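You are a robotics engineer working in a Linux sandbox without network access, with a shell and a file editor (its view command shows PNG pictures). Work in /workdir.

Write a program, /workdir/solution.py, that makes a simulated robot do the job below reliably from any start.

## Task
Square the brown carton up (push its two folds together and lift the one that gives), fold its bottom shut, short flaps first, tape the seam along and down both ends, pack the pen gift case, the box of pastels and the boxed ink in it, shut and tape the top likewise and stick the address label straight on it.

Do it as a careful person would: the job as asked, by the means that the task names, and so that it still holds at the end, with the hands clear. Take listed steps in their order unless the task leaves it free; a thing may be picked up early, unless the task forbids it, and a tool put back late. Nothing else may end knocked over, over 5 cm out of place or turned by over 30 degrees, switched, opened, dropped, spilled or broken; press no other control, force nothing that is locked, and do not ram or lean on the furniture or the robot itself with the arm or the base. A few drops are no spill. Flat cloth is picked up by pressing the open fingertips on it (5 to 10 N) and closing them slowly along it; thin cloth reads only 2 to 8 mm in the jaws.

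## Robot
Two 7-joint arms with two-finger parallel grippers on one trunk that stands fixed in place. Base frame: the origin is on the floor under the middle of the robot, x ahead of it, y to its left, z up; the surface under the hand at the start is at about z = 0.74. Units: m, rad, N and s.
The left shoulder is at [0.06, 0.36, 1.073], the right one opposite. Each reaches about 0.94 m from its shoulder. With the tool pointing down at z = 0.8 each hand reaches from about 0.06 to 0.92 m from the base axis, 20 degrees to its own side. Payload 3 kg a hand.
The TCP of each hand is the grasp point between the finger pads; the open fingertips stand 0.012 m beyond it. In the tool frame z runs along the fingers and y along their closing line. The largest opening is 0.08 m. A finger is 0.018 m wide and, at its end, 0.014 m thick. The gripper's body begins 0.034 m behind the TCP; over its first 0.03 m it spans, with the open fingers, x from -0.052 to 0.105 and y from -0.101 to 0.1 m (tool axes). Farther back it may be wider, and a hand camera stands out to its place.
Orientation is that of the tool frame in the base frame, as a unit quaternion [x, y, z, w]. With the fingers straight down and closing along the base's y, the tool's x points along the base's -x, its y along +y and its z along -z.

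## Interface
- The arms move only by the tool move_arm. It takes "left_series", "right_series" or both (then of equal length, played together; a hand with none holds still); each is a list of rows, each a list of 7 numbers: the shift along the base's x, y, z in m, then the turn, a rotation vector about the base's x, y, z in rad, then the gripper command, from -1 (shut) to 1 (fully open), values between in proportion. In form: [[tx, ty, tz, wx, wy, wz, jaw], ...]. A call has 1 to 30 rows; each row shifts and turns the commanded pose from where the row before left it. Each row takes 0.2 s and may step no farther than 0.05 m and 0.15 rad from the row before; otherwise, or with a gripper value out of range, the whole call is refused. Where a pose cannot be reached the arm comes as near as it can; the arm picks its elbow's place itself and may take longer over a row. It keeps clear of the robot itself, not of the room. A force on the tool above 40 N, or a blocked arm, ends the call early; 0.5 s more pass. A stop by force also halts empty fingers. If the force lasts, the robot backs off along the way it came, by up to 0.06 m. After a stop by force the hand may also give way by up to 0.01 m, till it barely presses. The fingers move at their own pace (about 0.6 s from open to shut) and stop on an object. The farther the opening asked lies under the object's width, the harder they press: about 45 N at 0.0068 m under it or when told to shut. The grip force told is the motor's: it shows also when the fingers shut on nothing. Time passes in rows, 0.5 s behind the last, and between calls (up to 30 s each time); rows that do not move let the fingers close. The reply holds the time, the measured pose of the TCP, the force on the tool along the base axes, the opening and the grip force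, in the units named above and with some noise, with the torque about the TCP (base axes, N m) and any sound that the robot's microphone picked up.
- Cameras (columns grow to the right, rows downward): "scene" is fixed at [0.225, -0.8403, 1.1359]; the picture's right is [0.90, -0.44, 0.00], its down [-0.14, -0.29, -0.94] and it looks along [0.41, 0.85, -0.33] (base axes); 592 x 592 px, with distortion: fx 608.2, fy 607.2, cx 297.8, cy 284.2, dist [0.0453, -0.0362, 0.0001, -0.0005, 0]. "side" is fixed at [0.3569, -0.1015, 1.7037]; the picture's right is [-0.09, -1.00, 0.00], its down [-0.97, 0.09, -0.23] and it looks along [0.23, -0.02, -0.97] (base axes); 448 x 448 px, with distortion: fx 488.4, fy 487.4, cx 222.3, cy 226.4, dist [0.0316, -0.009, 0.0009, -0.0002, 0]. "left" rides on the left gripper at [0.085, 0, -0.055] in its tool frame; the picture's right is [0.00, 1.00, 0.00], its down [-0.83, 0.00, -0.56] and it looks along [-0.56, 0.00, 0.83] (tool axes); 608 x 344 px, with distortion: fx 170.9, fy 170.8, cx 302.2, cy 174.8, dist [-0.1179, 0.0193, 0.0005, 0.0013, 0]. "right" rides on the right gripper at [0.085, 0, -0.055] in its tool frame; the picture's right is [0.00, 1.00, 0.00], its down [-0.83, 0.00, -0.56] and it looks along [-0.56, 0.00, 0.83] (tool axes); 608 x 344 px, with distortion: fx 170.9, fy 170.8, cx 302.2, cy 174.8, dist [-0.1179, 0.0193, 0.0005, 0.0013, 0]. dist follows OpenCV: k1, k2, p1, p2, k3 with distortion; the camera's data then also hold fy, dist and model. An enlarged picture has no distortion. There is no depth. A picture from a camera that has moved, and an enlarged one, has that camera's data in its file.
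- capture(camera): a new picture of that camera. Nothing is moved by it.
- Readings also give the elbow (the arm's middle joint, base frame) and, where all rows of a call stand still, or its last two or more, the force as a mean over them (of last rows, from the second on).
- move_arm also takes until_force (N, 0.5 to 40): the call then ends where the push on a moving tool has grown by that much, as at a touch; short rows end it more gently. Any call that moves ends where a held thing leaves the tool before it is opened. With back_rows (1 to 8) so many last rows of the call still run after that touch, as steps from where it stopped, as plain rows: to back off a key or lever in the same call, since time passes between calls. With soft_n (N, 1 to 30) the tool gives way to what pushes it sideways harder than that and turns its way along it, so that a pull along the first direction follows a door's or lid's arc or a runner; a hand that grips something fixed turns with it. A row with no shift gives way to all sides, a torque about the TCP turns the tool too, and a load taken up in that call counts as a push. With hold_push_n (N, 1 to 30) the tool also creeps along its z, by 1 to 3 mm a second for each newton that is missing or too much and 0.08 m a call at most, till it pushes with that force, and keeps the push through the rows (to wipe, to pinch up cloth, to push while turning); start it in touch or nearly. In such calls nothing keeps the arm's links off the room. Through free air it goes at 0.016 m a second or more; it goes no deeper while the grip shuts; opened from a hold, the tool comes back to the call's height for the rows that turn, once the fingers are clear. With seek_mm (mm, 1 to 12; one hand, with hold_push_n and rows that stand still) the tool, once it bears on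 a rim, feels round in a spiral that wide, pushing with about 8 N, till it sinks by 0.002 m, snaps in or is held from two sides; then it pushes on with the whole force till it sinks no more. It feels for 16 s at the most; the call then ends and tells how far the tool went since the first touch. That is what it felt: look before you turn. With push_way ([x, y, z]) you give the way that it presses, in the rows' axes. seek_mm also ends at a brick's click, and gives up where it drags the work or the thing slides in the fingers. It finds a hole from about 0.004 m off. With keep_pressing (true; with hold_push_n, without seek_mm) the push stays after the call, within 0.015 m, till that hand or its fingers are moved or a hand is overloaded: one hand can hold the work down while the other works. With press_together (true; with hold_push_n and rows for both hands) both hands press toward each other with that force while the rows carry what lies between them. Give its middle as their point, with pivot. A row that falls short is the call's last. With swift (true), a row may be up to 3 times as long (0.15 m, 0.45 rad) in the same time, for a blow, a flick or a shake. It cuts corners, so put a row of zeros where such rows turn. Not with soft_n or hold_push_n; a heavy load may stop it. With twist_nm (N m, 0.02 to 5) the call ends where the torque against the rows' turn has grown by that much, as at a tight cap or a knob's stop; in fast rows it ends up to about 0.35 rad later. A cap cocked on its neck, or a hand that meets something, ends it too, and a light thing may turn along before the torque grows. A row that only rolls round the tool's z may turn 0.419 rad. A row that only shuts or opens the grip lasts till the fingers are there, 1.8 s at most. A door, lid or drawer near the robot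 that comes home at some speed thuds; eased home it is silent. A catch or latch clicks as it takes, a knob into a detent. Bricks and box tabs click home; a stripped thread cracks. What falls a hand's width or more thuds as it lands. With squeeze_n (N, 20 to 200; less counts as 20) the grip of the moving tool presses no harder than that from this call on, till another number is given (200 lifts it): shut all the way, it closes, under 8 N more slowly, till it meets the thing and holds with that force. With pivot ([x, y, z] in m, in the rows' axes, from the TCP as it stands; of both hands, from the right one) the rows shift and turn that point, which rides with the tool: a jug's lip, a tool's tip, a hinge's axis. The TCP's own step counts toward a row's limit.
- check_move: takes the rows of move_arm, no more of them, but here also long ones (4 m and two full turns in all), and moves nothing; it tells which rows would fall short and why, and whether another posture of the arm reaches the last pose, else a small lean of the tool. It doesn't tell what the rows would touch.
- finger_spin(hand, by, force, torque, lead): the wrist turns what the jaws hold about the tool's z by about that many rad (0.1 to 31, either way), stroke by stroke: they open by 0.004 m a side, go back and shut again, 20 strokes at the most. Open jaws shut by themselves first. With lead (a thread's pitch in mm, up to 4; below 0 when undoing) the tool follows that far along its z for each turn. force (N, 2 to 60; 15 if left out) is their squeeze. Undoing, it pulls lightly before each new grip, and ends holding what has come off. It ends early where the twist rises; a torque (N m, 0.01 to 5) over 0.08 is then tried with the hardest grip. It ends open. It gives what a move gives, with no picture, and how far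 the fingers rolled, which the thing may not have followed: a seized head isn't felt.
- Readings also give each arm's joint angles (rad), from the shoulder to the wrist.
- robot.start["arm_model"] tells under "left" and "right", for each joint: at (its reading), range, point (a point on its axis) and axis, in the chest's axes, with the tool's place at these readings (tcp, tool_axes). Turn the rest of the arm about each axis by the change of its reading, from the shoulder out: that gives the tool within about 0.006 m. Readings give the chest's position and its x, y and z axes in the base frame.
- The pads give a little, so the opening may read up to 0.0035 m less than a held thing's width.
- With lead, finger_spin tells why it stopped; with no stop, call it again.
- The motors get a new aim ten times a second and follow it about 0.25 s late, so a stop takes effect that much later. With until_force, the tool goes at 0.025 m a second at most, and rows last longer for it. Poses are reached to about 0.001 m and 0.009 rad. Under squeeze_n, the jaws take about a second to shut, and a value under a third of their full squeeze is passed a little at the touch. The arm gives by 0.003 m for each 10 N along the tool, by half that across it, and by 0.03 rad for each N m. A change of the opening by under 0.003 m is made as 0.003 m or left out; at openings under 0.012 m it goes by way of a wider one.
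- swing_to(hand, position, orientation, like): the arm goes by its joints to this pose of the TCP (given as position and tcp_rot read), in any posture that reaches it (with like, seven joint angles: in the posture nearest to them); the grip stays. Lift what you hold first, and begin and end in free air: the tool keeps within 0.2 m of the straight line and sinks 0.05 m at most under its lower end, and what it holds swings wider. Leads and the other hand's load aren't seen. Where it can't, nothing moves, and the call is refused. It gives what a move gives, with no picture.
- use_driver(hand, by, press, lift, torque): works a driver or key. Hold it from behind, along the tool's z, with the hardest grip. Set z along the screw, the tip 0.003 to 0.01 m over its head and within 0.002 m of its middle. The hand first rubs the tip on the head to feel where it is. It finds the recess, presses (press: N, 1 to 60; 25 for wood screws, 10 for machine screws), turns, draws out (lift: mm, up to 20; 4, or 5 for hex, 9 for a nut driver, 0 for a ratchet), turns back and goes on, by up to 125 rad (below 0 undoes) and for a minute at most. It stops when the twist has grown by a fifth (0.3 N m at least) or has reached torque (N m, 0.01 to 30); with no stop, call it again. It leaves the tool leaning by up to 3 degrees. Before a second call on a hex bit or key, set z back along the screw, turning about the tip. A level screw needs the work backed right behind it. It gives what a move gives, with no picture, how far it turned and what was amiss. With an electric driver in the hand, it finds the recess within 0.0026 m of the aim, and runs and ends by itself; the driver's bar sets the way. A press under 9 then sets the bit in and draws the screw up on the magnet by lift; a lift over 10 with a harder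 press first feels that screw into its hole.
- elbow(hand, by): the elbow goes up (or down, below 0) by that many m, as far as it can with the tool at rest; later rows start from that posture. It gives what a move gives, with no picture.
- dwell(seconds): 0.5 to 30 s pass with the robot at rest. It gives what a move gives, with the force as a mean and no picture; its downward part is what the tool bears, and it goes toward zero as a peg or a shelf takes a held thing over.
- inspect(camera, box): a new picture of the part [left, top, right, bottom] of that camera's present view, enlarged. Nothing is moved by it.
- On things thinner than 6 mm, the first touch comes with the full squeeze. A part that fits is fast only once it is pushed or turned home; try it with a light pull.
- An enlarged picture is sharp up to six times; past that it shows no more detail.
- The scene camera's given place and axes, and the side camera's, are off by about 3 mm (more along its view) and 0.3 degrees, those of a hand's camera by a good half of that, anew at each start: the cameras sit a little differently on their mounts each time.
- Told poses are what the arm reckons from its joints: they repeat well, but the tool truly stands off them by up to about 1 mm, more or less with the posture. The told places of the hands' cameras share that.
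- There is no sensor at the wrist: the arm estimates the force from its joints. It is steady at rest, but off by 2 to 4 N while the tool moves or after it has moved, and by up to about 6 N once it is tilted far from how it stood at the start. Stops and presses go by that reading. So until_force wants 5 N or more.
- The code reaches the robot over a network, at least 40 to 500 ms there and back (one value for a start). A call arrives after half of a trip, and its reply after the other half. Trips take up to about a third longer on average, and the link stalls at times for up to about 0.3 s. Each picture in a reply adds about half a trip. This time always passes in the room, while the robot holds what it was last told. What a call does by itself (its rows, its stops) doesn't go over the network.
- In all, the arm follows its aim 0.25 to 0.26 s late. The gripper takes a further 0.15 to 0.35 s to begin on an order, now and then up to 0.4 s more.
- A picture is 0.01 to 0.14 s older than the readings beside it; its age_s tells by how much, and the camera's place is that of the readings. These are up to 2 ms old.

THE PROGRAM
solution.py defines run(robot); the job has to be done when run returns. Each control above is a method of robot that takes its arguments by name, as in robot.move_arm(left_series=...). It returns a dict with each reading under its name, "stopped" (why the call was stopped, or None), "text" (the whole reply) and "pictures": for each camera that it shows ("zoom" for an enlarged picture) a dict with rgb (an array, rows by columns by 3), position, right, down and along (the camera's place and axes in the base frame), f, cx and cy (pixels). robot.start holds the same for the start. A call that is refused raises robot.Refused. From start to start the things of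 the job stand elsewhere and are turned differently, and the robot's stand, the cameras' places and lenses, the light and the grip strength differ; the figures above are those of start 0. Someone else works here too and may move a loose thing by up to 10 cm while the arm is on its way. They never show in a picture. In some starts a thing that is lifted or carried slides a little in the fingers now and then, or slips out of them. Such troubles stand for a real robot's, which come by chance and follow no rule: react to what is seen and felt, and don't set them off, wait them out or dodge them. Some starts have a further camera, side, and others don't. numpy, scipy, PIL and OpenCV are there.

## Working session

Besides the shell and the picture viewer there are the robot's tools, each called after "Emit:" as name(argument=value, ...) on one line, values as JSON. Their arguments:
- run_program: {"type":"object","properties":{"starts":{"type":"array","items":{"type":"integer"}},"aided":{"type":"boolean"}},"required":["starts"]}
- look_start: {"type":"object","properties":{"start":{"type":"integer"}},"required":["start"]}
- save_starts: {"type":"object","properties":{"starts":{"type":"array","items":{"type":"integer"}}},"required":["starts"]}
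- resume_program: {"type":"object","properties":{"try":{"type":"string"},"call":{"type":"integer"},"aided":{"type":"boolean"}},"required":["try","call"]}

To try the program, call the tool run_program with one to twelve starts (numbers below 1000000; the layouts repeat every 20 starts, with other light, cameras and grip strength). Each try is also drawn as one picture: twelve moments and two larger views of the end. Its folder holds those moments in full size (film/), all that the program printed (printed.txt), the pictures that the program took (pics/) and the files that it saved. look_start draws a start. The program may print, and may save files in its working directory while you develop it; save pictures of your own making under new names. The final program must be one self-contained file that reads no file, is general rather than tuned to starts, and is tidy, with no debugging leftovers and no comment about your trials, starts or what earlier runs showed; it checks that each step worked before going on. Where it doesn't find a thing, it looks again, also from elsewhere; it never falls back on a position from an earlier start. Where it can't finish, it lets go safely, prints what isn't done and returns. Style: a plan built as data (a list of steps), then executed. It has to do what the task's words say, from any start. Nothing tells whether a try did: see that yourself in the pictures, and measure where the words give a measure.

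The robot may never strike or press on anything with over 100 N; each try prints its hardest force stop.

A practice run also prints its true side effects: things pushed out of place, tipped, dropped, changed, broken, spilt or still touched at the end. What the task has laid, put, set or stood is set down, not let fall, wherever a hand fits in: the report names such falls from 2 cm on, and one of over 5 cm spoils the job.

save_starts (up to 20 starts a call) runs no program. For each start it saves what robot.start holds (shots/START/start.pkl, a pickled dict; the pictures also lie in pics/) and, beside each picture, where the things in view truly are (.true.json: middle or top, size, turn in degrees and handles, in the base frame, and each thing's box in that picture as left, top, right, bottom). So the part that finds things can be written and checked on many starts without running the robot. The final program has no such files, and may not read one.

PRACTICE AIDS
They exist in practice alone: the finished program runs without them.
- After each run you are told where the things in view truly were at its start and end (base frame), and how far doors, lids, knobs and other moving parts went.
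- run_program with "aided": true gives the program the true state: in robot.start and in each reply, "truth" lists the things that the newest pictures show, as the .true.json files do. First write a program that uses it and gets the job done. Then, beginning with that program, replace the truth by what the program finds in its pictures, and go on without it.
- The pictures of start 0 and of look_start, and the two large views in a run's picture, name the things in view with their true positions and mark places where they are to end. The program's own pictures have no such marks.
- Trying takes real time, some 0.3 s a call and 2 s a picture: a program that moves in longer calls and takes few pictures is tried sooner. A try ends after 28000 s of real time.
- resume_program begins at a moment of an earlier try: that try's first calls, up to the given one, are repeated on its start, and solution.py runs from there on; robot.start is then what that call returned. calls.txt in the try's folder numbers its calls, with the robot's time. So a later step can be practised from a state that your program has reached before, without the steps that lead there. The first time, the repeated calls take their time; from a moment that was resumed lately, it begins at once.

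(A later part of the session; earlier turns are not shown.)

View /workdir/tmp/v.png

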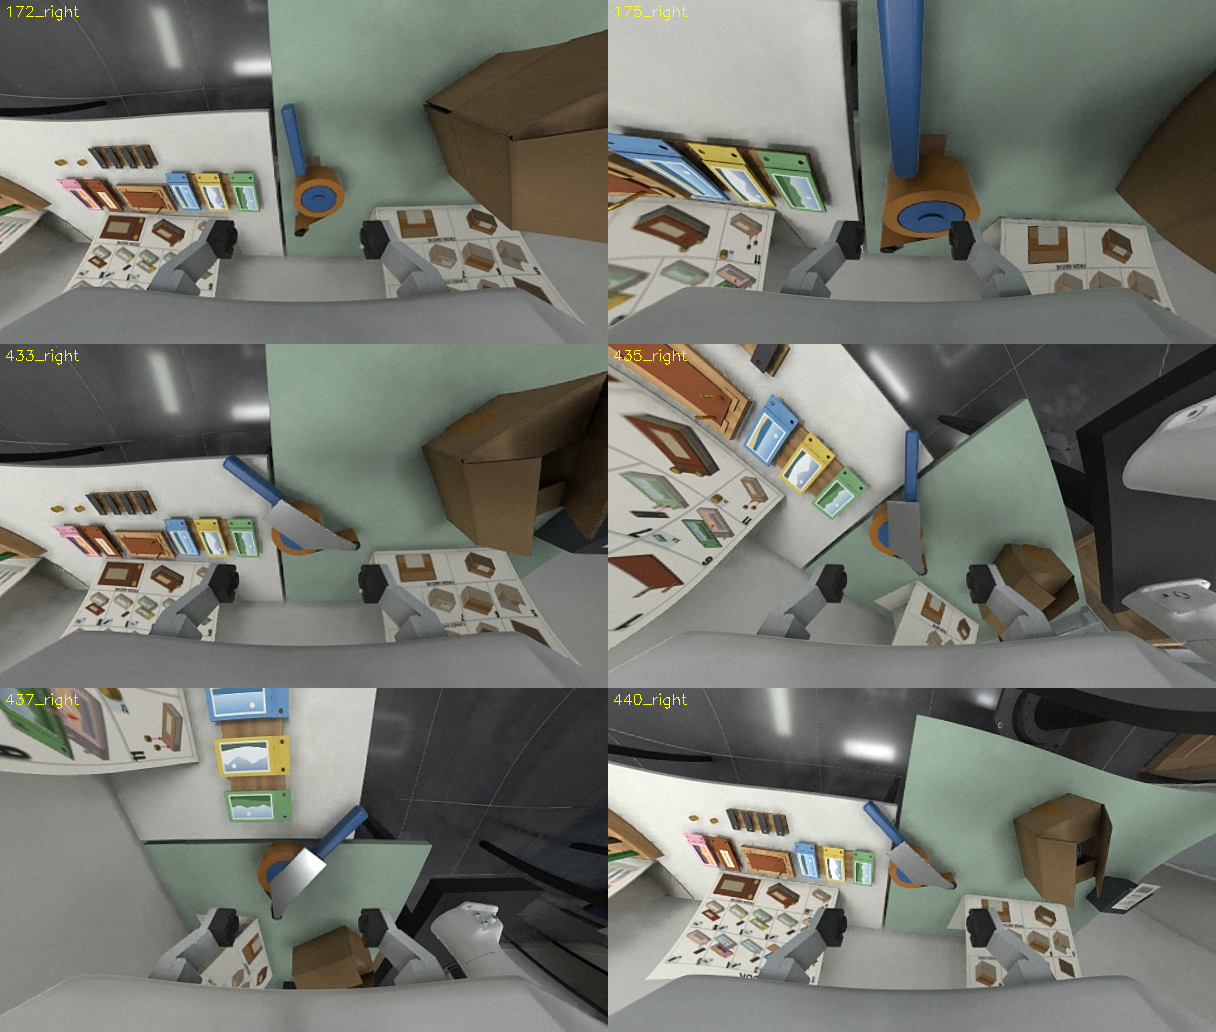

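```bash
cd /workdir && cat src/d_find.py src/e_poses.py
```

```text
# ---------------------------------------------------------------- finding things

class Table(namedtuple("Table", "front left right")):
    """Where the table top's edges lie."""

    def inset(self, point):
        """How far a point lies inside of the nearest edge."""
        return min(point[0] - self.front, self.front + 0.6 - point[0], point[1] - self.right, self.left - point[1])

    def supports(self, point):
        return self.inset(point) > -0.025


Thing = namedtuple("Thing", "spot size", defaults=(None,))
Carton = namedtuple("Carton", "spot shape skew long")
CLEAR = 0.5                                 # a fit with a lower score has found nothing


def best_of(fits, score=lambda found: found.score):
    found = max(fits, key=score, default=None)
    return found if found and score(found) > CLEAR else None


def symmetry(thing):
    """The least turn that leaves a thing as it was."""
    return 360 if thing.size is None else 90 if thing.size[0] == thing.size[1] else 180


def area(patch):
    return len(patch) * TopView.CELL ** 2


def find_table(views):
    patches = TopView(views, 0).patches(TABLE_GREEN, close=5, thin=7)
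    if not patches or area(patches[0]) < 0.1:
        return None
    points = np.vstack([patch for patch in patches if area(patch) > 0.2 * area(patches[0])])

    def extent(axis, least):
        values, counts = np.unique(points[:, axis].round(4), return_counts=True)
        return values[counts * TopView.CELL > least][[0, -1]]

    return Table(extent(0, 0.25)[0], *extent(1, 0.12)[::-1])


def find_flat(views, table):
    """The flat carton; its x runs from the fold that the upper layer's slots are nearer to."""
    patches = [patch for patch in TopView(views, 0.008).patches(BROWN, close=5, thin=15) if area(patch) > 0.04 and table.supports(patch.mean(0))]
    guesses = [Spot(*patch.mean(0), bearing(np.linalg.eigh(np.cov(patch.T))[1][:, 1])) for patch in patches]
    found = best_of(fit(views, lambda: FLAT_FACES, BROWN, guess.moved(yaw=yaw)) for guess in guesses for yaw in (-12, 0, 12))
    if found is None:
        return None

    def slot_darkness(spot):
        grid = np.array([[(x, y, 0.009) for y in (*np.linspace(-0.11, -0.06, 12), *np.linspace(0.06, 0.11, 12))] for x in np.arange(-0.05, -0.019, 0.001)])
        lines = [sample(view.colours[..., 2], view.project(spot.world(grid))).mean(1) for view in views]
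        return sum(np.median(line) - line.min() for line in lines)

    return Thing(max(found.spot, found.spot.moved(yaw=180), key=slot_darkness))


def find_leaflet(views, table, flat):
    """The middle of the leaflet's foot; it leans back along its x."""
    top, middle = TopView(views, 0), (table.left + table.right) / 2
    green, edge = top.mask(TABLE_GREEN), []
    for column in np.flatnonzero(abs(top.YS - middle) < 0.13):
        local = flat.local(np.c_[top.XS, np.full((len(top.XS), 2), top.YS[column])])
        free = (green[:, column] > 0) | ((abs(local[:, 0]) < FLAT_HALF + 0.012) & (abs(local[:, 1]) < OPEN_END + 0.012))
        covered = np.convolve(~free & (top.XS > table.front + 0.2), np.ones(25), "valid") > 23
        if covered.any():
            edge.append((top.XS[covered.argmax() + 1], top.YS[column] - middle))
    if len(edge) < 40:
        return None
    x, y = np.array(edge).T
    slope = np.median((x[25:] - x[:-25]) / (y[25:] - y[:-25]))
    return Spot(np.median(x - slope * y), middle, -np.degrees(np.arctan(slope)))


def label_faces(height):
    return quad(vec(-LABEL[0] / 2, -LABEL[1] / 2, height), LABEL[0] * X, LABEL[1] * Y)[None]


def find_label(views, height, where, colour=PAPER):
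    """The label at this height, among the places that a test allows; its x points away from the robot."""
    patches = [patch for view in views for patch in TopView([view], height).patches(colour, thin=3)
               if np.allclose(rectangle(patch)[1], LABEL, atol=0.03) and where(patch.mean(0))]
    found = best_of(fit(views, lambda: label_faces(height), colour, rectangle(patch)[0], reaches=(6, 4, 3, 2)) for patch in patches)
    return found and found.spot._replace(yaw=nearest(found.spot.yaw, 0, 180))


def filled(views, faces, colour):
    """The share of a model's picture that has the colour."""
    inside = [view.mask(colour)[(view.silhouette(faces) > 0) & (view.valid > 0)] for view in views]
    return np.concatenate(inside).mean() if sum(map(len, inside)) else 0.0


def spots_over(patch, size):
    """Where a box may stand that shows this patch. A sheen may have taken the colour from any side of it."""
    spots = []
    for yaw in (0, 30, 60) if size[0] == size[1] else (0, 90):
        frame = rectangle(patch)[0].moved(yaw=yaw)
        points = frame.local(np.c_[patch, patch[:, 0]])[:, :2]
        low, high = points.min(0) + vec(*size[:2]) / 2, points.max(0) - vec(*size[:2]) / 2
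        choices = [[(a + b) / 2] if abs(a - b) < 0.012 else [a, b] for a, b in zip(low, high)]
        spots += [frame.moved(*place) for place in product(*choices)]
    return spots


def find_good(views, name, where):
    """A good among the places that a test allows, from the view that shows it best: on its base, or else on its side."""
    colour, (length, width, height) = GOODS_COLOUR[name], GOODS[name]
    patches = [(view, patch) for view in views for patch in TopView([view], 0.7 * height).patches(colour, close=7, thin=3)
               if 0.12 < area(patch) / (length * width) < 4.5 and where(patch.mean(0))]

    def fitted(view, faces, guess):
        found = fit([view], lambda: faces, colour, guess, reaches=(8, 6, 4, 3, 2))
        seen = found.spot.world(faces)
        return found._replace(score=found.score * sample(view.valid, view.project(seen)).mean() * min(1.0, filled([view], seen, colour) / 0.25))

    sizes = (length, width, height), (length, *sorted((width, height)))
    on_base, on_side = (best_of(fitted(view, standing(size), guess) for view, patch in patches for guess in spots_over(patch, size)) for size in sizes)
    if on_side and on_side.score > (on_base.score + 0.35 if on_base else 0.7):
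        return Thing(on_side.spot, sizes[1])
    return on_base and Thing(on_base.spot, sizes[0])


def find_gun(views, table):
    """The gun, lying on its side: a long blue handle with a round blue hub near one end."""
    patches = [patch for patch in TopView(views, 0.05).patches(BLUE, thin=3) if area(patch) > 0.001]
    guesses = []
    for handle, hub in product(patches, repeat=2):
        way = hub.mean(0) - handle.mean(0)
        if 0.08 < np.linalg.norm(way) < 0.16 and rectangle(hub)[1][1] > 0.055 and table.supports(hub.mean(0)):
            spot = rectangle(handle)[0]
            guesses.append(Spot(*hub.mean(0), nearest(spot.yaw, bearing(way), 180)).moved(*-GUN_HUB[:2]))
    found = best_of(fit(views, lambda: GUN_BLUE, BLUE, guess, reaches=(8, 5, 3, 2, 2)) for guess in guesses)
    return found and Thing(found.spot)


def find_carton(views, shapes, near):
    """The squared carton, in the one of these shapes that fits best, with its skew and its long flaps' angles."""
    def fitted(shape, spot):
        def faces(skew, *long):
            return shape._replace(upper=(*long, *shape.upper[2:])).faces(skew)

        found = fit(views, faces, BROWN, spot, (shape.skew, *shape.upper[:2]))
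        return found.score, Carton(found.spot, shape, found.extra[0], found.extra[1:])

    def elsewhere():
        for shape in shapes:
            spots = [Spot(*patch.mean(0), near.yaw) for patch in TopView(views, shape.middle).patches(BROWN, close=7, thin=9)]
            for spot, yaw in product([spot for spot in spots if spot.distance(near) < 0.2][:1], range(-75, 91, 15)):
                yield fitted(shape, fitted(shape, spot.moved(yaw=yaw))[1].spot)

    def score(candidate):
        return candidate[0]

    found = best_of((fitted(shape, near) for shape in shapes), score)
    if not found or found[1].spot.distance(near) > 0.02 or score(found) < 0.65:
        found = best_of(filter(None, [found, *elsewhere()]), score)
    return found and found[1]


def tape_shows(views, carton):
    """For each stretch of the seam and for both ends, whether it is more orange than the card beside it.

    The tape shines, so a stretch need only show in one view.
    """
    top = (carton.shape.middle + SHUT_END) * Z
    lines = [*np.linspace(top - 0.1 * X, top + 0.1 * X, 32).reshape(8, 4, 3), *(top + end * HALF_L * X - np.linspace(0.01 * Z, 0.035 * Z, 4) for end in (-1, 1))]
    grid = carton.spot.world(np.array(lines)[:, :, None] + np.outer([7, -7, 12, -12, 40, -40, 50, -50], Y / 1000))
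    shown = np.zeros(len(lines), bool)
    for view in views:
        tints, along = sample((view.colours @ ORANGE.contrast).astype("f4"), view.project(grid)), carton.spot.local(view.position)[0]
        facing = np.r_[[True] * 8, along < -0.17, along > 0.17] & sample(view.valid, view.project(grid)).all((1, 2))
        shown |= facing & ((tints[..., :4] - tints[..., 4:]).mean(2).min(1) > 0.07)
    return shown


# Where the left hand stands to look: ahead of a spot, to the left of it, how it turns its camera
# to face the spot and how high. The right hand mirrors that.
WIDE = [(0, 0.25, 0, TRAVEL), (0.16, 0.27, 0, TRAVEL), (-0.06, 0.3, 25, 0.42), (0.12, 0.27, 180, TRAVEL), (0, 0.19, -35, TRAVEL)]
AROUND = [(0, 0.16, 90, 0.37), (-0.06, 0.16, 40, TRAVEL), (-0.13, 0.2, 30, 0.4)]
CLOSE = [(-0.1, 0, 0, LOW_TRAVEL), (-0.07, 0.09, 50, LOW_TRAVEL), (0, 0.13, 90, LOW_TRAVEL), (-0.14, 0.04, 10, TRAVEL),
         (-0.1, -0.08, -35, LOW_TRAVEL), (0.08, 0.04, 160, TRAVEL)]
OPPOSITE = [(-0.05, 0.2, 0, TRAVEL), (0.05, 0.2, 180, TRAVEL)]


class Eyes:
    """The hands' cameras, and what has been learnt about them."""

    def __init__(self, body):
        self.body = body
        self.table_colour = dict.fromkeys(HANDS)
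        self.offset = {hand: np.zeros(3) for hand in HANDS}
        self.last, self.views = None, []

    def view(self, hand):
        hidden = np.vstack([hand_balls(self.body.pose(other)) for other in HANDS])
        view = View(self.body.call("capture", camera=hand)["pictures"][hand], self.table_colour[hand], hidden)
        view.position += self.body.pose(hand).R @ self.offset[hand]
        self.table_colour[hand] = view.table_colour
        return view

    def look(self, spot, station, hands=HANDS):
        """The views from a station, taken anew unless the hands are still there."""
        ahead, aside, turned, height = station
        if not (self.last and self.last[:3] == (self.body.moves, station, hands) and self.last[3].distance(spot) < 0.04):
            poses = {hand: Pose(vec(spot.x + ahead, spot.y - SIDES[hand] * aside, height), down(180 + SIDES[hand] * turned), 0.08) for hand in hands}
            self.body.travel(BASE, height, **{**PARKED, **poses})
            self.views = [self.view(hand) for hand in hands]
            self.last = (self.body.moves, station, hands, spot)
        return self.views

    def look_from(self, frame, poses):
        self.body.travel(frame, **poses)
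        self.body.move(frame, 0.04, **poses)
        return [self.view(hand) for hand in poses]

    def search(self, what, finder, spot, stations, hands=HANDS):
        """Look from one station after another till the finder has its thing."""
        for station in stations:
            found = finder(self.look(spot, station, hands))
            if found:
                return found
        raise Trouble(f"the {what} is not to be seen")

    def calibrate(self, flat):
        """A camera's offset shows with opposite signs when it sees the flat carton from opposite sides."""
        first, second = ([fit([view], lambda: FLAT_FACES, BROWN, flat) for view in self.look(flat, station)] for station in OPPOSITE)
        for hand, a, b in zip(HANDS, first, second):
            offset = (a.spot.world([0, 0, 0]) - b.spot.world([0, 0, 0])) / 2
            if min(a.score, b.score) > CLEAR and np.linalg.norm(offset) < 0.008:
                self.offset[hand] += offset @ self.body.pose(hand).R


# ---------------------------------------------------------------- hand poses

TIP, BACKSTOP = (0, 0, 0.012), (-0.008, 0, 0.009)   # points of the fingers, in the tool's axes

# Squaring, in a frame at the fold that stays down, x along the carton.
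SQUARING_YAW = -90
LIFTED = 11                                 # the angle at which the lifted fold stays
SLIDE = 0.11                                # how far the carton is slid along while it rises


def leaned(lean, camera):
    return turn(Y, -lean) @ tool(-Z, camera)


def beside_fold(side, gap, height):
    """Fingers on end beside one of the flat carton's two folds."""
    return touching(vec(FLAT_HALF + side * (FLAT_HALF + gap), 0, height), leaned(9.5 + side / 2, side * X), TIP, 0.05)


def arc(angle):
    return WIDTH * vec(cos(angle), 0, sin(angle))


def rising_fold(angle):
    return vec(LENGTH, 0, 2 * BOARD) + arc(angle)


def fold_on_fingers(angle, along=0.0, up=0.0):
    """The right fingers' flanks against the rising fold."""
    return touching(rising_fold(angle) + vec(along, 0, up), leaned(np.interp(angle, (40, 85), (10, 35)), X), (-0.0105, 0, -0.018), 0.05)


def fold_under_hand(angle, up=0.0):
    """The right hand's heel on the top wall, with its fingers behind the fold."""
    return touching(rising_fold(angle) + vec(-0.0545, 0, up), leaned(np.interp(angle, (104, 135), (35, 56)), X), (-0.052, 0, -0.05), 0.05)


def backstop(angle, point):
    """The left fingers behind the other fold, which lean away as the wall rises."""
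    up = np.interp(angle, (32, 44, 60, 76), (0, 0.0035, 0.0065, 0.014))
    return touching(point + up * Z, leaned(np.interp(angle, (44, 60, 76), (9, 14, 34)), -X), BACKSTOP, 0.05)


# All further poses are in a frame under the carton's middle, x along the carton.
class Quarter(namedtuple("Quarter", "before after axis angle grip roll tilts swing")):
    """A quarter turn between both hands. The left wrist can't point along its arm, so the carton may be swung round meanwhile."""

    def heading(self, share):
        return turn(Z, self.swing * min(1, 2.5 * share))

    def attitude(self, share):
        return self.heading(share) @ turn(self.axis, share * self.angle)


STAND_UP = Quarter(LYING, BOTTOM_UP, X, -90, vec(0, -0.018, 0.04), 20, (0, 0), 0)
TIP_OVER = Quarter(BOTTOM_UP.flaps(90, 90), ON_END, Y, 90, vec(-0.02, 0, 0.01), -50, (33, 0), -30)
SET_UPRIGHT = Quarter(ON_END, UPRIGHT, Y, 90, vec(-0.034, 0, 0.018), -78, (0, 8), 0)


def clamp(side, quarter, gap, share=0.0, lift=0.0):
    """Fingertips on two opposite walls, at a share of the quarter turn."""
    Q, tilt = quarter.attitude(share), np.interp(share, (0, 0.4, 1), (quarter.tilts[0] * (side < 0), 0, quarter.tilts[1]))
    out, camera = side * Q @ quarter.axis, Q @ turn(quarter.axis, quarter.roll) @ Z
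    point = (depth(quarter.before.centred() @ Q.T) + lift) * Z + Q @ quarter.grip + (quarter.axis @ (HALF_L, HALF_W, 0) + gap) * out
    return touching(point, tool(-cos(tilt) * out - sin(tilt) * camera, cos(tilt) * camera - sin(tilt) * out), (0.008, 0, 0.0115), 0.035)


def level_lookout(side, quarter):
    out = side * quarter.heading(1) @ quarter.axis
    return Pose((quarter.axis @ (HALF_L, HALF_W, 0) + 0.07) * out + 0.3 * Z, tool(-out, Z), 0.08)


def flap_point(hinge, angle, radius, thickness):
    """(outward, up) of a point on a flap, from its wall's line and the carton's middle."""
    return thickness * cos(angle) - radius * sin(angle), hinge + radius * cos(angle) + thickness * sin(angle)


def on_short_flap(side, shape, angle, up=0.0):
    """One finger behind a short flap, the other outside the carton."""
    out, height = flap_point(SHORT_HINGE, angle, np.interp(angle, (0, 90, 135), (0.06, 0.043, 0.038)), 0.0096)
    width = np.interp(angle, (10, 65), (0.014, 0.08))
    point = vec(side * (HALF_L - BOARD / 2 + out), -0.035 if shape.lower == OPEN else -0.01, shape.middle + height + up)
    R = leaned((side > 0) * np.interp(angle, (10, 70), (8, 4)), -Y)
    return touching(point, R, (0, -side * np.sign(R[0, 1]) * (width / 2 + 0.007), 0.005), width)


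def on_long_flap(side, shape, angle, up=0.0, away=0.0, inside=False):
    """Both fingers on the outside of a long flap, or on its inside."""
    face = -1 if inside else 1
    out, height = flap_point(LONG_HINGE, angle, np.interp(-angle if inside else angle, (-85, -50, 0, 90), (0.064, 0.056, 0.056, 0.046)), 0.0076 * face)
    lean = 20 if inside else np.interp(angle, (-45, -15), (26, 22))
    point = vec(side * 0.04, side * (HALF_W - BOARD / 2 + out + away), shape.middle + height + up)
    return touching(point, turn(X, -side * lean) @ tool(-Z, side * Y), (-0.003 * face, 0, 0.0055), 0.08)


def astride_flaps(shape, angle, along, up=0.0):
    """One of the left fingers on each long flap."""
    out, height = flap_point(LONG_HINGE, angle, 0.052, BOARD / 2)
    width = min(2 * (HALF_W - BOARD / 2 + out), 0.08) if along > 0 else 0.06
    return touching(vec(along, 0, shape.middle + height + up), leaned(-8 if along > 0 else 10, X), TIP, width)


BESIDE_GUN = Pose(vec(-0.015, -0.2, TRAVEL), down(0), 0.08)


def gun_at(shape, along, up, lean, aside=0.0):
    """The right hand's pose that has the gun's roller there, from the middle of the carton's top."""
    toward_roller, toward_blade = vec(-sin(lean), 0, -cos(lean)), vec(-cos(lean), 0, sin(lean))
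    R = np.stack([toward_roller, toward_blade, np.cross(toward_roller, toward_blade)], 1)
    return Pose(vec(along, aside, shape.middle + SHUT_END + up) + R @ (GUN_GRIP.p - GUN_ROLLER), R @ GUN_GRIP.R, 0.0)


def gun_beside(shape):
    return gun_at(shape, 0, 0.1, 0, 0.12)


def gun_balls(pose):
    R = pose.R @ GUN_GRIP.R.T
    return np.c_[pose.p + (GUN_BALLS[:, :3] - GUN_GRIP.p) @ R.T, GUN_BALLS[:, 3]]


def on_gun(up=0.0, width=0.055, back=0.0):
    """In the frame of the lying gun."""
    return Pose(GUN_GRIP.p + vec(-back, 0, GUN_HEIGHT + up), GUN_GRIP.R, width)


def carrying_gun(spot, table):
    """In the base frame: the gun as it lies at that spot, but raised, drawn back and well over the table."""
    return Pose(vec(0.45, max(spot.y, table.right + 0.16), TRAVEL), spot.R @ GUN_GRIP.R, 0.0)


OVER_ENDS = [(0.135, 0.0, 0.08), (0.135, 0.04, 0.12)]


def over_end(side, shape, along, aside, up):
    """A hand's camera beyond an end of the carton, looking back at it."""
    return Pose(vec(side * along, side * aside, shape.middle + SHUT_END + up), down(90 - 90 * side), 0.08)


LABEL_ASIDE = -0.022                        # from the seam; the leaflet shows the label on one flap
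LABEL_PUSHES = (0, 0.02, 0.03, 0.04, 0.05)  # how far the carton may be pushed away to give the left wrist room


def at_near_end(gap, up=0.0):
    return touching(vec(HALF_L + gap, 0, 0.068 + up), leaned(-8, X), (-0.009, 0, 0.012), 0.08)


def label_hand(point, way, width, slant=41):
    """The left fingers one over the other, slanting down along a way."""
    return Pose(point, tool(cos(slant) * way - sin(slant) * Z, np.cross(Z, way)), width)


def at_feeder(ahead, up, width=0.0):
    """In the frame of the label on its feeder."""
    return label_hand(vec(ahead, 0, FEEDER[2] + up), X, width)


def laying_label(along, up, slant=41, width=0.0):
    return label_hand(vec(along, LABEL_ASIDE, 2 * SHUT_END + up), -X, width, slant)


# The label's free end comes down first. Then the lower finger slides out from under the other end.
LAYING = [laying_label(*place) for place in ((0.02, 0.12), (0.018, 0.082), (0.03, 0.066), (0.042, 0.048), (0.05, 0.032), (0.052, 0.026))]
LEAVING = [laying_label(*place, 0.008) for place in ((0.066, 0.026, 46), (0.078, 0.03, 51), (0.082, 0.05, 58))]


def dabbing(along, up):
    return touching(vec(along, 0, 2 * SHUT_END + up), down(0), TIP, 0.03)


# Packing. A good is taken near its end, slantwise, so that its other end hangs low in the carton.
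Packing = namedtuple("Packing", "end above pitch place yaw")
PACKING = {"pen case": Packing(0.066, 0.004, 13, vec(-0.047, 0.021, 0.069), 10),
           "pastels": Packing(0.036, 0.004, 25, vec(0.045, -0.017, 0.069), -170),
           "ink": Packing(0.0, -0.008, 0, vec(-0.003, -0.016, 0.075), 0)}


def on_good(name, size):
    """In the good's frame."""
    end, above, pitch = PACKING[name][:3]
    return Pose(vec(-end, 0, size[2] + above), leaned(pitch, X), size[1] + 0.022)


def tilting(name, angle, width=0.0, pushed=False):
    """In the frame of a good that lies on its side: the hand on its upper edge, tilted with it about its foot, and pushed on till it is over."""
    _, height, thickness = GOODS[name]
    way, R = np.sign(angle) * Y, turn(X, -angle)
    foot = thickness / 2 * way
    return Pose(foot + R @ ((height + 0.002) * Z - foot) + pushed * 0.035 * way, R @ down(0), width)


def in_carton(name):
    return Pose(PACKING[name].place, down(PACKING[name].yaw), 0.0)


# A thing is slid over the table between the fingers, or under their tips.
Hold = namedtuple("Hold", "hand pose pinch")


def holds_on_flat(hand, way):
    """The two hands stand side by side when the flat carton has turned half of the way."""
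    side, across = SIDES[hand], -90 - (way[0].yaw + way[-1].yaw) / 2
    points = [np.clip((offset + side * 0.125) * turn(Z, across) @ X, (-1, -0.1, 0), (1, 0.1, 0)) + 0.02 * Z for offset in (0.03, 0)]
    return [Hold(hand, Pose(point, down(across + 90 - side * camera), 0.02), False) for point in points for camera in (90, 110, 125, 70)]


def on_flap(shape):
    return Hold("right", Pose(vec(0, HALF_W - BOARD / 2, shape.middle + OPEN_END - 0.018), down(0), 0.05), True)


def holds_on(name, size):
    if name == GUN:
        return [Hold("right", on_gun(back=0.01), True)]
    length, width, height = size
    if height > width:
        holds = [(Pose(height * Z, down(0), width + 0.022), True)]
    else:
        holds = [(Pose((height + 0.002) * Z, down(0), width + 0.022), True), (Pose((height + TIP[2]) * Z, down(90), 0.045), False)]
    holds += [(Pose(vec(0.012 - length / 2, 0, max(height - 0.012, 0.024)), leaned(lean, camera), width + 0.016), True)
              for lean, camera in ((0, X), (25, X), (50, X), (0, -X), (25, -X))]
    return [Hold(hand, Pose(turn(Z, yaw) @ pose.p, turn(Z, yaw) @ pose.R, pose.width), pinch)
            for pose, pinch in holds for hand in HANDS for yaw in range(0, 360, 90 if length == width else 180)]
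```

```bash
cd /workdir && sed -n 55,210p src/a_base.py; cat src/b_vision.py
```

```text
def vec(*values):
    return np.array(values, float)


def cos(angle):
    return np.cos(np.radians(angle))


def sin(angle):
    return np.sin(np.radians(angle))


def bearing(way):
    return np.degrees(np.arctan2(way[1], way[0]))


def nearest(angle, reference, period=360):
    """The equivalent of an angle that lies nearest to the reference."""
    return angle + period * round((reference - angle) / period)


def turn(axis, angle):
    return Rotation.from_rotvec(axis * np.radians(angle)).as_matrix()


def tool(fingers, camera):
    """The tool's axes from the way the fingers point and the side the camera is on."""
    return np.stack([camera, np.cross(fingers, camera), fingers], 1)


def down(camera_bearing):
    return tool(-Z, vec(cos(camera_bearing), sin(camera_bearing), 0))


def touching(point, R, offset, width=None):
    """The pose that brings a point of the hand (offset, tool axes) to a point in space."""
    return Pose(point - R @ vec(*offset), R, width)


def shifted(pose, shift):
    return pose._replace(p=pose.p + shift)


class Spot(namedtuple("Spot", "x y yaw")):
    """A frame on the table top. Things and hand poses are described in such frames."""

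    @property
    def R(self):
        return turn(Z, self.yaw)

    def world(self, points):
        return np.asarray(points) @ self.R.T + (self.x, self.y, TABLE)

    def local(self, points):
        return (np.asarray(points) - (self.x, self.y, TABLE)) @ self.R

    def pose(self, pose):
        return Pose(self.world(pose.p), None if pose.R is None else self.R @ pose.R, pose.width)

    def inside(self, pose):
        return Pose(self.local(pose.p), self.R.T @ pose.R, pose.width)

    def moved(self, along=0.0, across=0.0, yaw=0.0):
        return Spot(*self.world([along, across, 0])[:2], self.yaw + yaw)

    def toward(self, other, share):
        return Spot(*(np.array(self) + share * (np.array(other) - np.array(self))))

    def distance(self, other):
        return np.hypot(self.x - other.x, self.y - other.y)


def quad(corner, side_a, side_b):
    return np.array([corner, corner + side_a, corner + side_a + side_b, corner + side_b])


def block(low, high):
    """The faces of a box with these opposite corners."""
    low, sides = vec(*low), np.diag(vec(*high) - vec(*low))
    return np.array([quad(low + far * sides[i], sides[i - 1], sides[i - 2]) for i in range(3) for far in (0, 1)])


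def standing(size):
    return block((-size[0] / 2, -size[1] / 2, 0), (size[0] / 2, size[1] / 2, size[2]))


def disc(middle, radius):
    rim = [vec(*middle) + radius * vec(cos(a), sin(a), 0) for a in np.arange(0, 361, 22.5)]
    return np.array([[vec(*middle), *rim[i:i + 3]] for i in range(0, 16, 2)])


def carton_faces(upper, lower, skew=90):
    """The carton's outer faces about its middle, length along x.

    upper and lower give the flaps' angles (0 open, 90 shut) on the walls at -y, +y, -x and +x.
    """
    across, outward = vec(cos(skew), sin(skew), 0), vec(sin(skew), -cos(skew), 0)
    walls = [(-WIDTH / 2 * across, -Y, X * LENGTH, LONG_HINGE), (WIDTH / 2 * across, Y, X * LENGTH, LONG_HINGE),
             (-LENGTH / 2 * X, -outward, across * WIDTH, SHORT_HINGE), (LENGTH / 2 * X, outward, across * WIDTH, SHORT_HINGE)]
    faces = []
    for (middle, out, side, hinge), *angles in zip(walls, upper, lower):
        whole = side * (1 + 2 * BOARD / np.linalg.norm(side))
        faces.append(quad(middle + BOARD * out - whole / 2 - LONG_HINGE * Z, whole, 2 * LONG_HINGE * Z))
        for end, angle in zip((Z, -Z), angles):
            crease = middle + hinge * end + BOARD / 2 * (out + cos(angle) * out + sin(angle) * end)
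            faces.append(quad(crease - side / 2, side, FLAP * (cos(angle) * end - sin(angle) * out)))
    return np.array(faces)


def depth(faces):
    return -faces[..., 2].min()


def resting(faces):
    return faces + depth(faces) * Z


OPEN, SHUT = (0, 0, 0, 0), (90, 90, 90, 90)
SPLAYED, FOLDED, AJAR = -80, 87, 45         # flaps bent out, short ones bent in, long ones bent in
MOUTH = block((0.008 - LENGTH / 2, 0.008 - WIDTH / 2, 0), (LENGTH / 2 - 0.008, WIDTH / 2 - 0.008, 2 * SHUT_END))[-1:]
FLAT_FACES = block((-FLAT_HALF - 0.001, -OPEN_END, 0.001), (FLAT_HALF + 0.001, OPEN_END, 0.008))


class Shape(namedtuple("Shape", "attitude upper lower skew", defaults=(90,))):
    """How the carton stands (a rotation vector), the angles of its flaps and the angle between its walls."""

    def centred(self, skew=90):
        return carton_faces(self.upper, self.lower, skew) @ Rotation.from_rotvec(self.attitude, degrees=True).as_matrix().T

    def faces(self, skew=90):
        return resting(self.centred(skew))

    @property
    def middle(self):
        return depth(self.centred())

    def flaps(self, long, short):
        return self._replace(upper=(long, long, short, short))


LYING = Shape((90, 0, 0), OPEN, OPEN)
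RISING = [LYING._replace(skew=skew) for skew in (1, 15, 45, 80)]
BOTTOM_UP = Shape((0, 0, 0), OPEN, OPEN)
ON_END = Shape((0, 90, 0), SHUT, OPEN)
UPRIGHT = Shape((0, 0, 0), OPEN, SHUT)
SEALED = Shape((0, 0, 0), SHUT, SHUT)

# The tape gun, in a frame on its handle: x toward the roller, y toward the blade.
GUN_HEIGHT = 0.029                          # of the handle's axis when the gun lies on the table
GUN_ROLLER = vec(0.234, -0.039, 0)
GUN_GRIP = Pose(vec(0.055, 0, 0), turn(Y, -14) @ tool(-Z, -X))
GUN_HANDLE = ((-0.056, -0.011, 0.017), (0.071, 0.011, 0.044))
GUN_HUB = vec(0.1305, 0.026, 0.0535)
GUN_BLUE = np.concatenate([block(*GUN_HANDLE), disc(GUN_HUB, 0.037)])
GUN_BALLS = np.array([*[(x, 0, 0, 0.018) for x in np.linspace(-0.042, 0.07, 5)], (0.13, 0.026, 0, 0.056),
                      (0.19, -0.005, 0, 0.028), (0.234, -0.039, 0.012, 0.015), (0.234, -0.039, -0.012, 0.015)])


# ---------------------------------------------------------------- vision

# Colours are log(R/G), log(G/B) and log(brightness), less those of the table.
# Each thing has a test for its pixels and a direction in which it stands out at its outline.
Colour = namedtuple("Colour", "test contrast")
BROWN = Colour(lambda r, b, v: (r > 0.22) & (r < 0.58) & (b > 0.05) & (b < 0.6), vec(1, 0.5, 0))
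ORANGE = Colour(lambda r, b, v: (r - 0.4 * b > 0.34) & (b > 0), vec(0.5, 0.5, 0))
GREEN = Colour(lambda r, b, v: (r < -0.1) & (b > -0.1) & (v < -0.1), vec(-1.2, 0.1, -0.5))
BLUE = Colour(lambda r, b, v: (b + r < -0.29) & (b < -0.24), vec(-0.4, -0.8, -0.1))
PAPER = Colour(lambda r, b, v: (abs(r - 0.14) < 0.09) & (abs(b + 0.05) < 0.13) & (v > -0.05), vec(0.6, 0, 0.3))
PAPER_ON_CARD = PAPER._replace(contrast=vec(-0.4, -0.4, 0.3))
TABLE_GREEN = Colour(lambda r, b, v: (0.4 * b - 0.6 * r > -0.05) & (abs(r) < 0.17), vec(-1.8, 1.2, 0))
GOODS_COLOUR = {"pen case": GREEN, "pastels": ORANGE, "ink": BLUE}
PACKED_COLOUR = {"pen case": GREEN._replace(test=lambda r, b, v: r < 0.05),     # the light in the carton is reddish
                 "pastels": ORANGE._replace(test=lambda r, b, v: (r > 0.52) & (b > 0.2) & (v > -1.2)), "ink": BLUE}


def sample(image, pixels):
    """An image's values at these (column, row) places; 0 outside it."""
    flat = pixels.reshape(len(pixels), -1, 2).astype("f4")
    values = cv2.remap(image, flat, None, cv2.INTER_LINEAR)
    return values.reshape(pixels.shape[:-1] + image.shape[2:])


class View:
    """A picture with its lens distortion taken out, as colours relative to the table's."""
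    F, SIZE = 200.0, (700, 460)

    def __init__(self, picture, table_colour=None, hidden=()):
        self.position = vec(*picture["position"])
        self.axes = np.array([picture["right"], picture["down"], picture["along"]], float)
        self.centre = vec(*self.SIZE) / 2
        lens = np.array([[picture["f"], 0, picture["cx"] - 0.5], [0, picture.get("fy", picture["f"]), picture["cy"] - 0.5], [0, 0, 1]])
        plain = np.array([[self.F, 0, self.centre[0]], [0, self.F, self.centre[1]], [0, 0, 1]])
        maps = cv2.initUndistortRectifyMap(lens, vec(*picture.get("dist", [0] * 5)), None, plain, self.SIZE, cv2.CV_32FC2)[0]
        rgb = cv2.GaussianBlur(np.asarray(picture["rgb"], "f4"), (0, 0), 0.6) + 2
        logs = np.log(cv2.remap(rgb, maps, None, cv2.INTER_LINEAR, borderMode=cv2.BORDER_REPLICATE))
        colours = np.dstack([logs[..., 0] - logs[..., 1], logs[..., 1] - logs[..., 2], logs.mean(2)])
        self.valid = cv2.erode(cv2.remap(np.ones(rgb.shape[:2], "u1"), maps, None, cv2.INTER_NEAREST), np.ones((5, 5)))
        for ball in hidden:
            depth = (ball[:3] - self.position) @ self.axes[2]
            if depth > ball[3]:
                middle = self.project(ball[:3]).clip(-9999, 9999)
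                cv2.circle(self.valid, middle.astype(int), int(1.25 * self.F * ball[3] / depth), 0, -1)
        self.table_colour = self.find_table_colour(colours, table_colour)
        self.colours = (colours - self.table_colour).astype("f4")

    def find_table_colour(self, colours, known):
        """The first time it is the green that prevails in the middle of the table; later only its brightness changes."""
        if known is None:
            pixels = self.project(np.array(list(product(np.arange(0.4, 0.75, 0.005), np.arange(-0.58, 0.1, 0.005), [TABLE]))))
            seen = sample(colours.astype("f4"), pixels)[sample(self.valid, pixels) > 0]
            green = seen[:, :2] @ (-0.6, 0.4) - (seen[:, 2] < np.percentile(seen[:, 2], 15))
            return np.median(seen[green > np.percentile(green, 75)], axis=0)
        alike = (abs(colours - known) < (0.04, 0.04, 0.7)).all(2) & (self.valid > 0)
        return np.r_[known[:2], np.median(colours[alike, 2])] if alike.sum() > 1500 else known

    def project(self, points):
        seen = (points - self.position) @ self.axes.T
        return self.centre + self.F * seen[..., :2] / np.maximum(seen[..., 2:], 0.01)

    def mask(self, colour):
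        smooth = cv2.GaussianBlur(self.colours, (0, 0), 0.8)
        return (colour.test(*np.moveaxis(smooth, 2, 0)) & (self.valid > 0)).astype("f4")

    def silhouette(self, faces):
        image = np.zeros(self.valid.shape, "u1")
        for corners in self.project(faces):
            cv2.fillConvexPoly(image, np.round(16 * corners.clip(-9999, 9999)).astype("i4"), 1, shift=4)
        return image

    def outline_errors(self, faces_now, faces_nudged, colour, reach):
        """For points on the model's outline: how far the picture's edge lies outside it (pixels),
        how that changes with each nudge, how clear the edge is and how much outline the point stands for."""
        shares = np.linspace(0.06, 0.94, 10)[:, None]

        def along_edges(faces):
            corners = self.project(faces)[:, :, None]
            return (corners + shares * (np.roll(corners, -1, 1) - corners)).reshape(-1, len(shares), 2)

        points = along_edges(faces_now)
        run = points[:, -1] - points[:, 0]
        length = np.linalg.norm(run, axis=1) + 1e-9
        normal = np.repeat(run[:, ::-1] * (1, -1) / length[:, None], len(shares), 0)
        points, length = points.reshape(-1, 2), np.repeat(length, len(shares))
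        sides = sample(self.silhouette(faces_now), points[:, None] + normal[:, None] * vec(-2, 2)[:, None]).astype(int)
        normal *= (sides[:, :1] - sides[:, 1:])
        seen = sample(self.valid, points[:, None] + normal[:, None] * vec(-3, 3)[:, None]).min(1)
        keep = (sides[:, 0] != sides[:, 1]) & (seen > 0) & (length > 2)
        if keep.sum() < 8:
            return None
        points, normal = points[keep], normal[keep]
        offsets = np.arange(-reach - 1.5, reach + 1.6, 0.5)
        profile = sample((self.colours @ colour.contrast).astype("f4"), points[:, None] + normal[:, None] * offsets[:, None])
        drop, offsets = profile[:, :-4] - profile[:, 4:], offsets[2:-2]
        best = np.argmax((np.minimum(drop, 0.25) + 0.1 * drop) * np.exp(-0.4 * (offsets / reach) ** 2), 1)
        peak = np.maximum(drop, 1e-6) ** 2 * (abs(offsets - offsets[best, None]) < 1.6)
        slopes = [((along_edges(faces).reshape(-1, 2)[keep] - points) * normal).sum(1) for faces in faces_nudged]
        clearness = np.clip(drop[np.arange(len(best)), best] / 0.1, 0, 1) ** 2
        return peak @ offsets / peak.sum(1), np.stack(slopes, 1), clearness, np.minimum(length[keep], 120) / 60


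Fit = namedtuple("Fit", "spot extra score")


def fit(views, model, colour, spot, extra=(), reaches=(12, 8, 5, 3, 2, 2)):
    """Move a model (its faces, as a function of some angles) till its outline lies on the pictures' edges.

    The score is the share of the outline that found an edge.
    """
    values = vec(*spot, *extra)
    nudges = vec(0.001, 0.001, 0.5, *[1] * len(extra))
    start, score = values.copy(), 0.0

    def faces(numbers):
        return Spot(*numbers[:3]).world(model(*numbers[3:]))

    for reach in reaches:
        now, nudged = faces(values), [faces(values + nudge) for nudge in np.diag(nudges)]
        found = [view.outline_errors(now, nudged, colour, reach) for view in views]
        if not any(found):
            break
        error, slopes, clearness, share = (np.concatenate(part) for part in zip(*filter(None, found)))
        hold = np.diag([0.002] * 3 + [0.02] * len(extra))
        step = np.zeros(len(values))
        for scale in (reach, reach / 2, reach / 3):
            weight = clearness * share / (1 + ((error - slopes @ step) / scale) ** 2) ** 2
            step = np.linalg.solve(slopes.T * weight @ slopes + hold, slopes.T * weight @ error - hold @ ((values - start) / nudges))
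        values += step * nudges
        score = np.average(clearness * (abs(error - slopes @ step) < 1.6), weights=share)
    return Fit(Spot(*values[:3]), values[3:], score)


class TopView:
    """The views laid onto a level plane, as a map of the space before the robot."""
    CELL = 0.003
    XS, YS = np.arange(0.15, 1.1, CELL), np.arange(-0.95, 0.55, CELL)

    def __init__(self, views, height):
        grid = np.dstack([*np.meshgrid(self.XS, self.YS, indexing="ij"), np.full((len(self.XS), len(self.YS)), TABLE + height)])
        self.views, self.pixels = views, [view.project(grid) for view in views]
        slant = np.array([np.hypot(*np.moveaxis(grid - view.position, 2, 0)[:2]) for view in views])
        slant[np.array([sample(view.valid, pixels) for view, pixels in zip(views, self.pixels)]) == 0] = 9
        self.steepest = slant.argmin(0)

    def mask(self, colour, any_view=False):
        masks = np.array([sample(view.mask(colour), pixels) > 0.5 for view, pixels in zip(self.views, self.pixels)])
        return (masks.any(0) if any_view else np.take_along_axis(masks, self.steepest[None], 0)[0]).astype("u1")

    def patches(self, colour, close=3, thin=2, any_view=False):
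        """The (x, y) points of each patch of a colour, the largest first."""
        mask = cv2.morphologyEx(self.mask(colour, any_view), cv2.MORPH_CLOSE, np.ones((close, close)))
        _, labels, stats, _ = cv2.connectedComponentsWithStats(cv2.morphologyEx(mask, cv2.MORPH_OPEN, np.ones((thin, thin))))
        order = 1 + np.argsort(-stats[1:, cv2.CC_STAT_AREA])[:12]
        return [np.argwhere(labels == i) * self.CELL + (self.XS[0], self.YS[0]) for i in order]


def rectangle(points):
    """The smallest rectangle round the points: its spot (x along the longer side) and its sides."""
    middle, sides, yaw = cv2.minAreaRect(points.astype("f4"))
    return Spot(*middle, yaw if sides[0] >= sides[1] else yaw + 90), sorted(sides, reverse=True)
```

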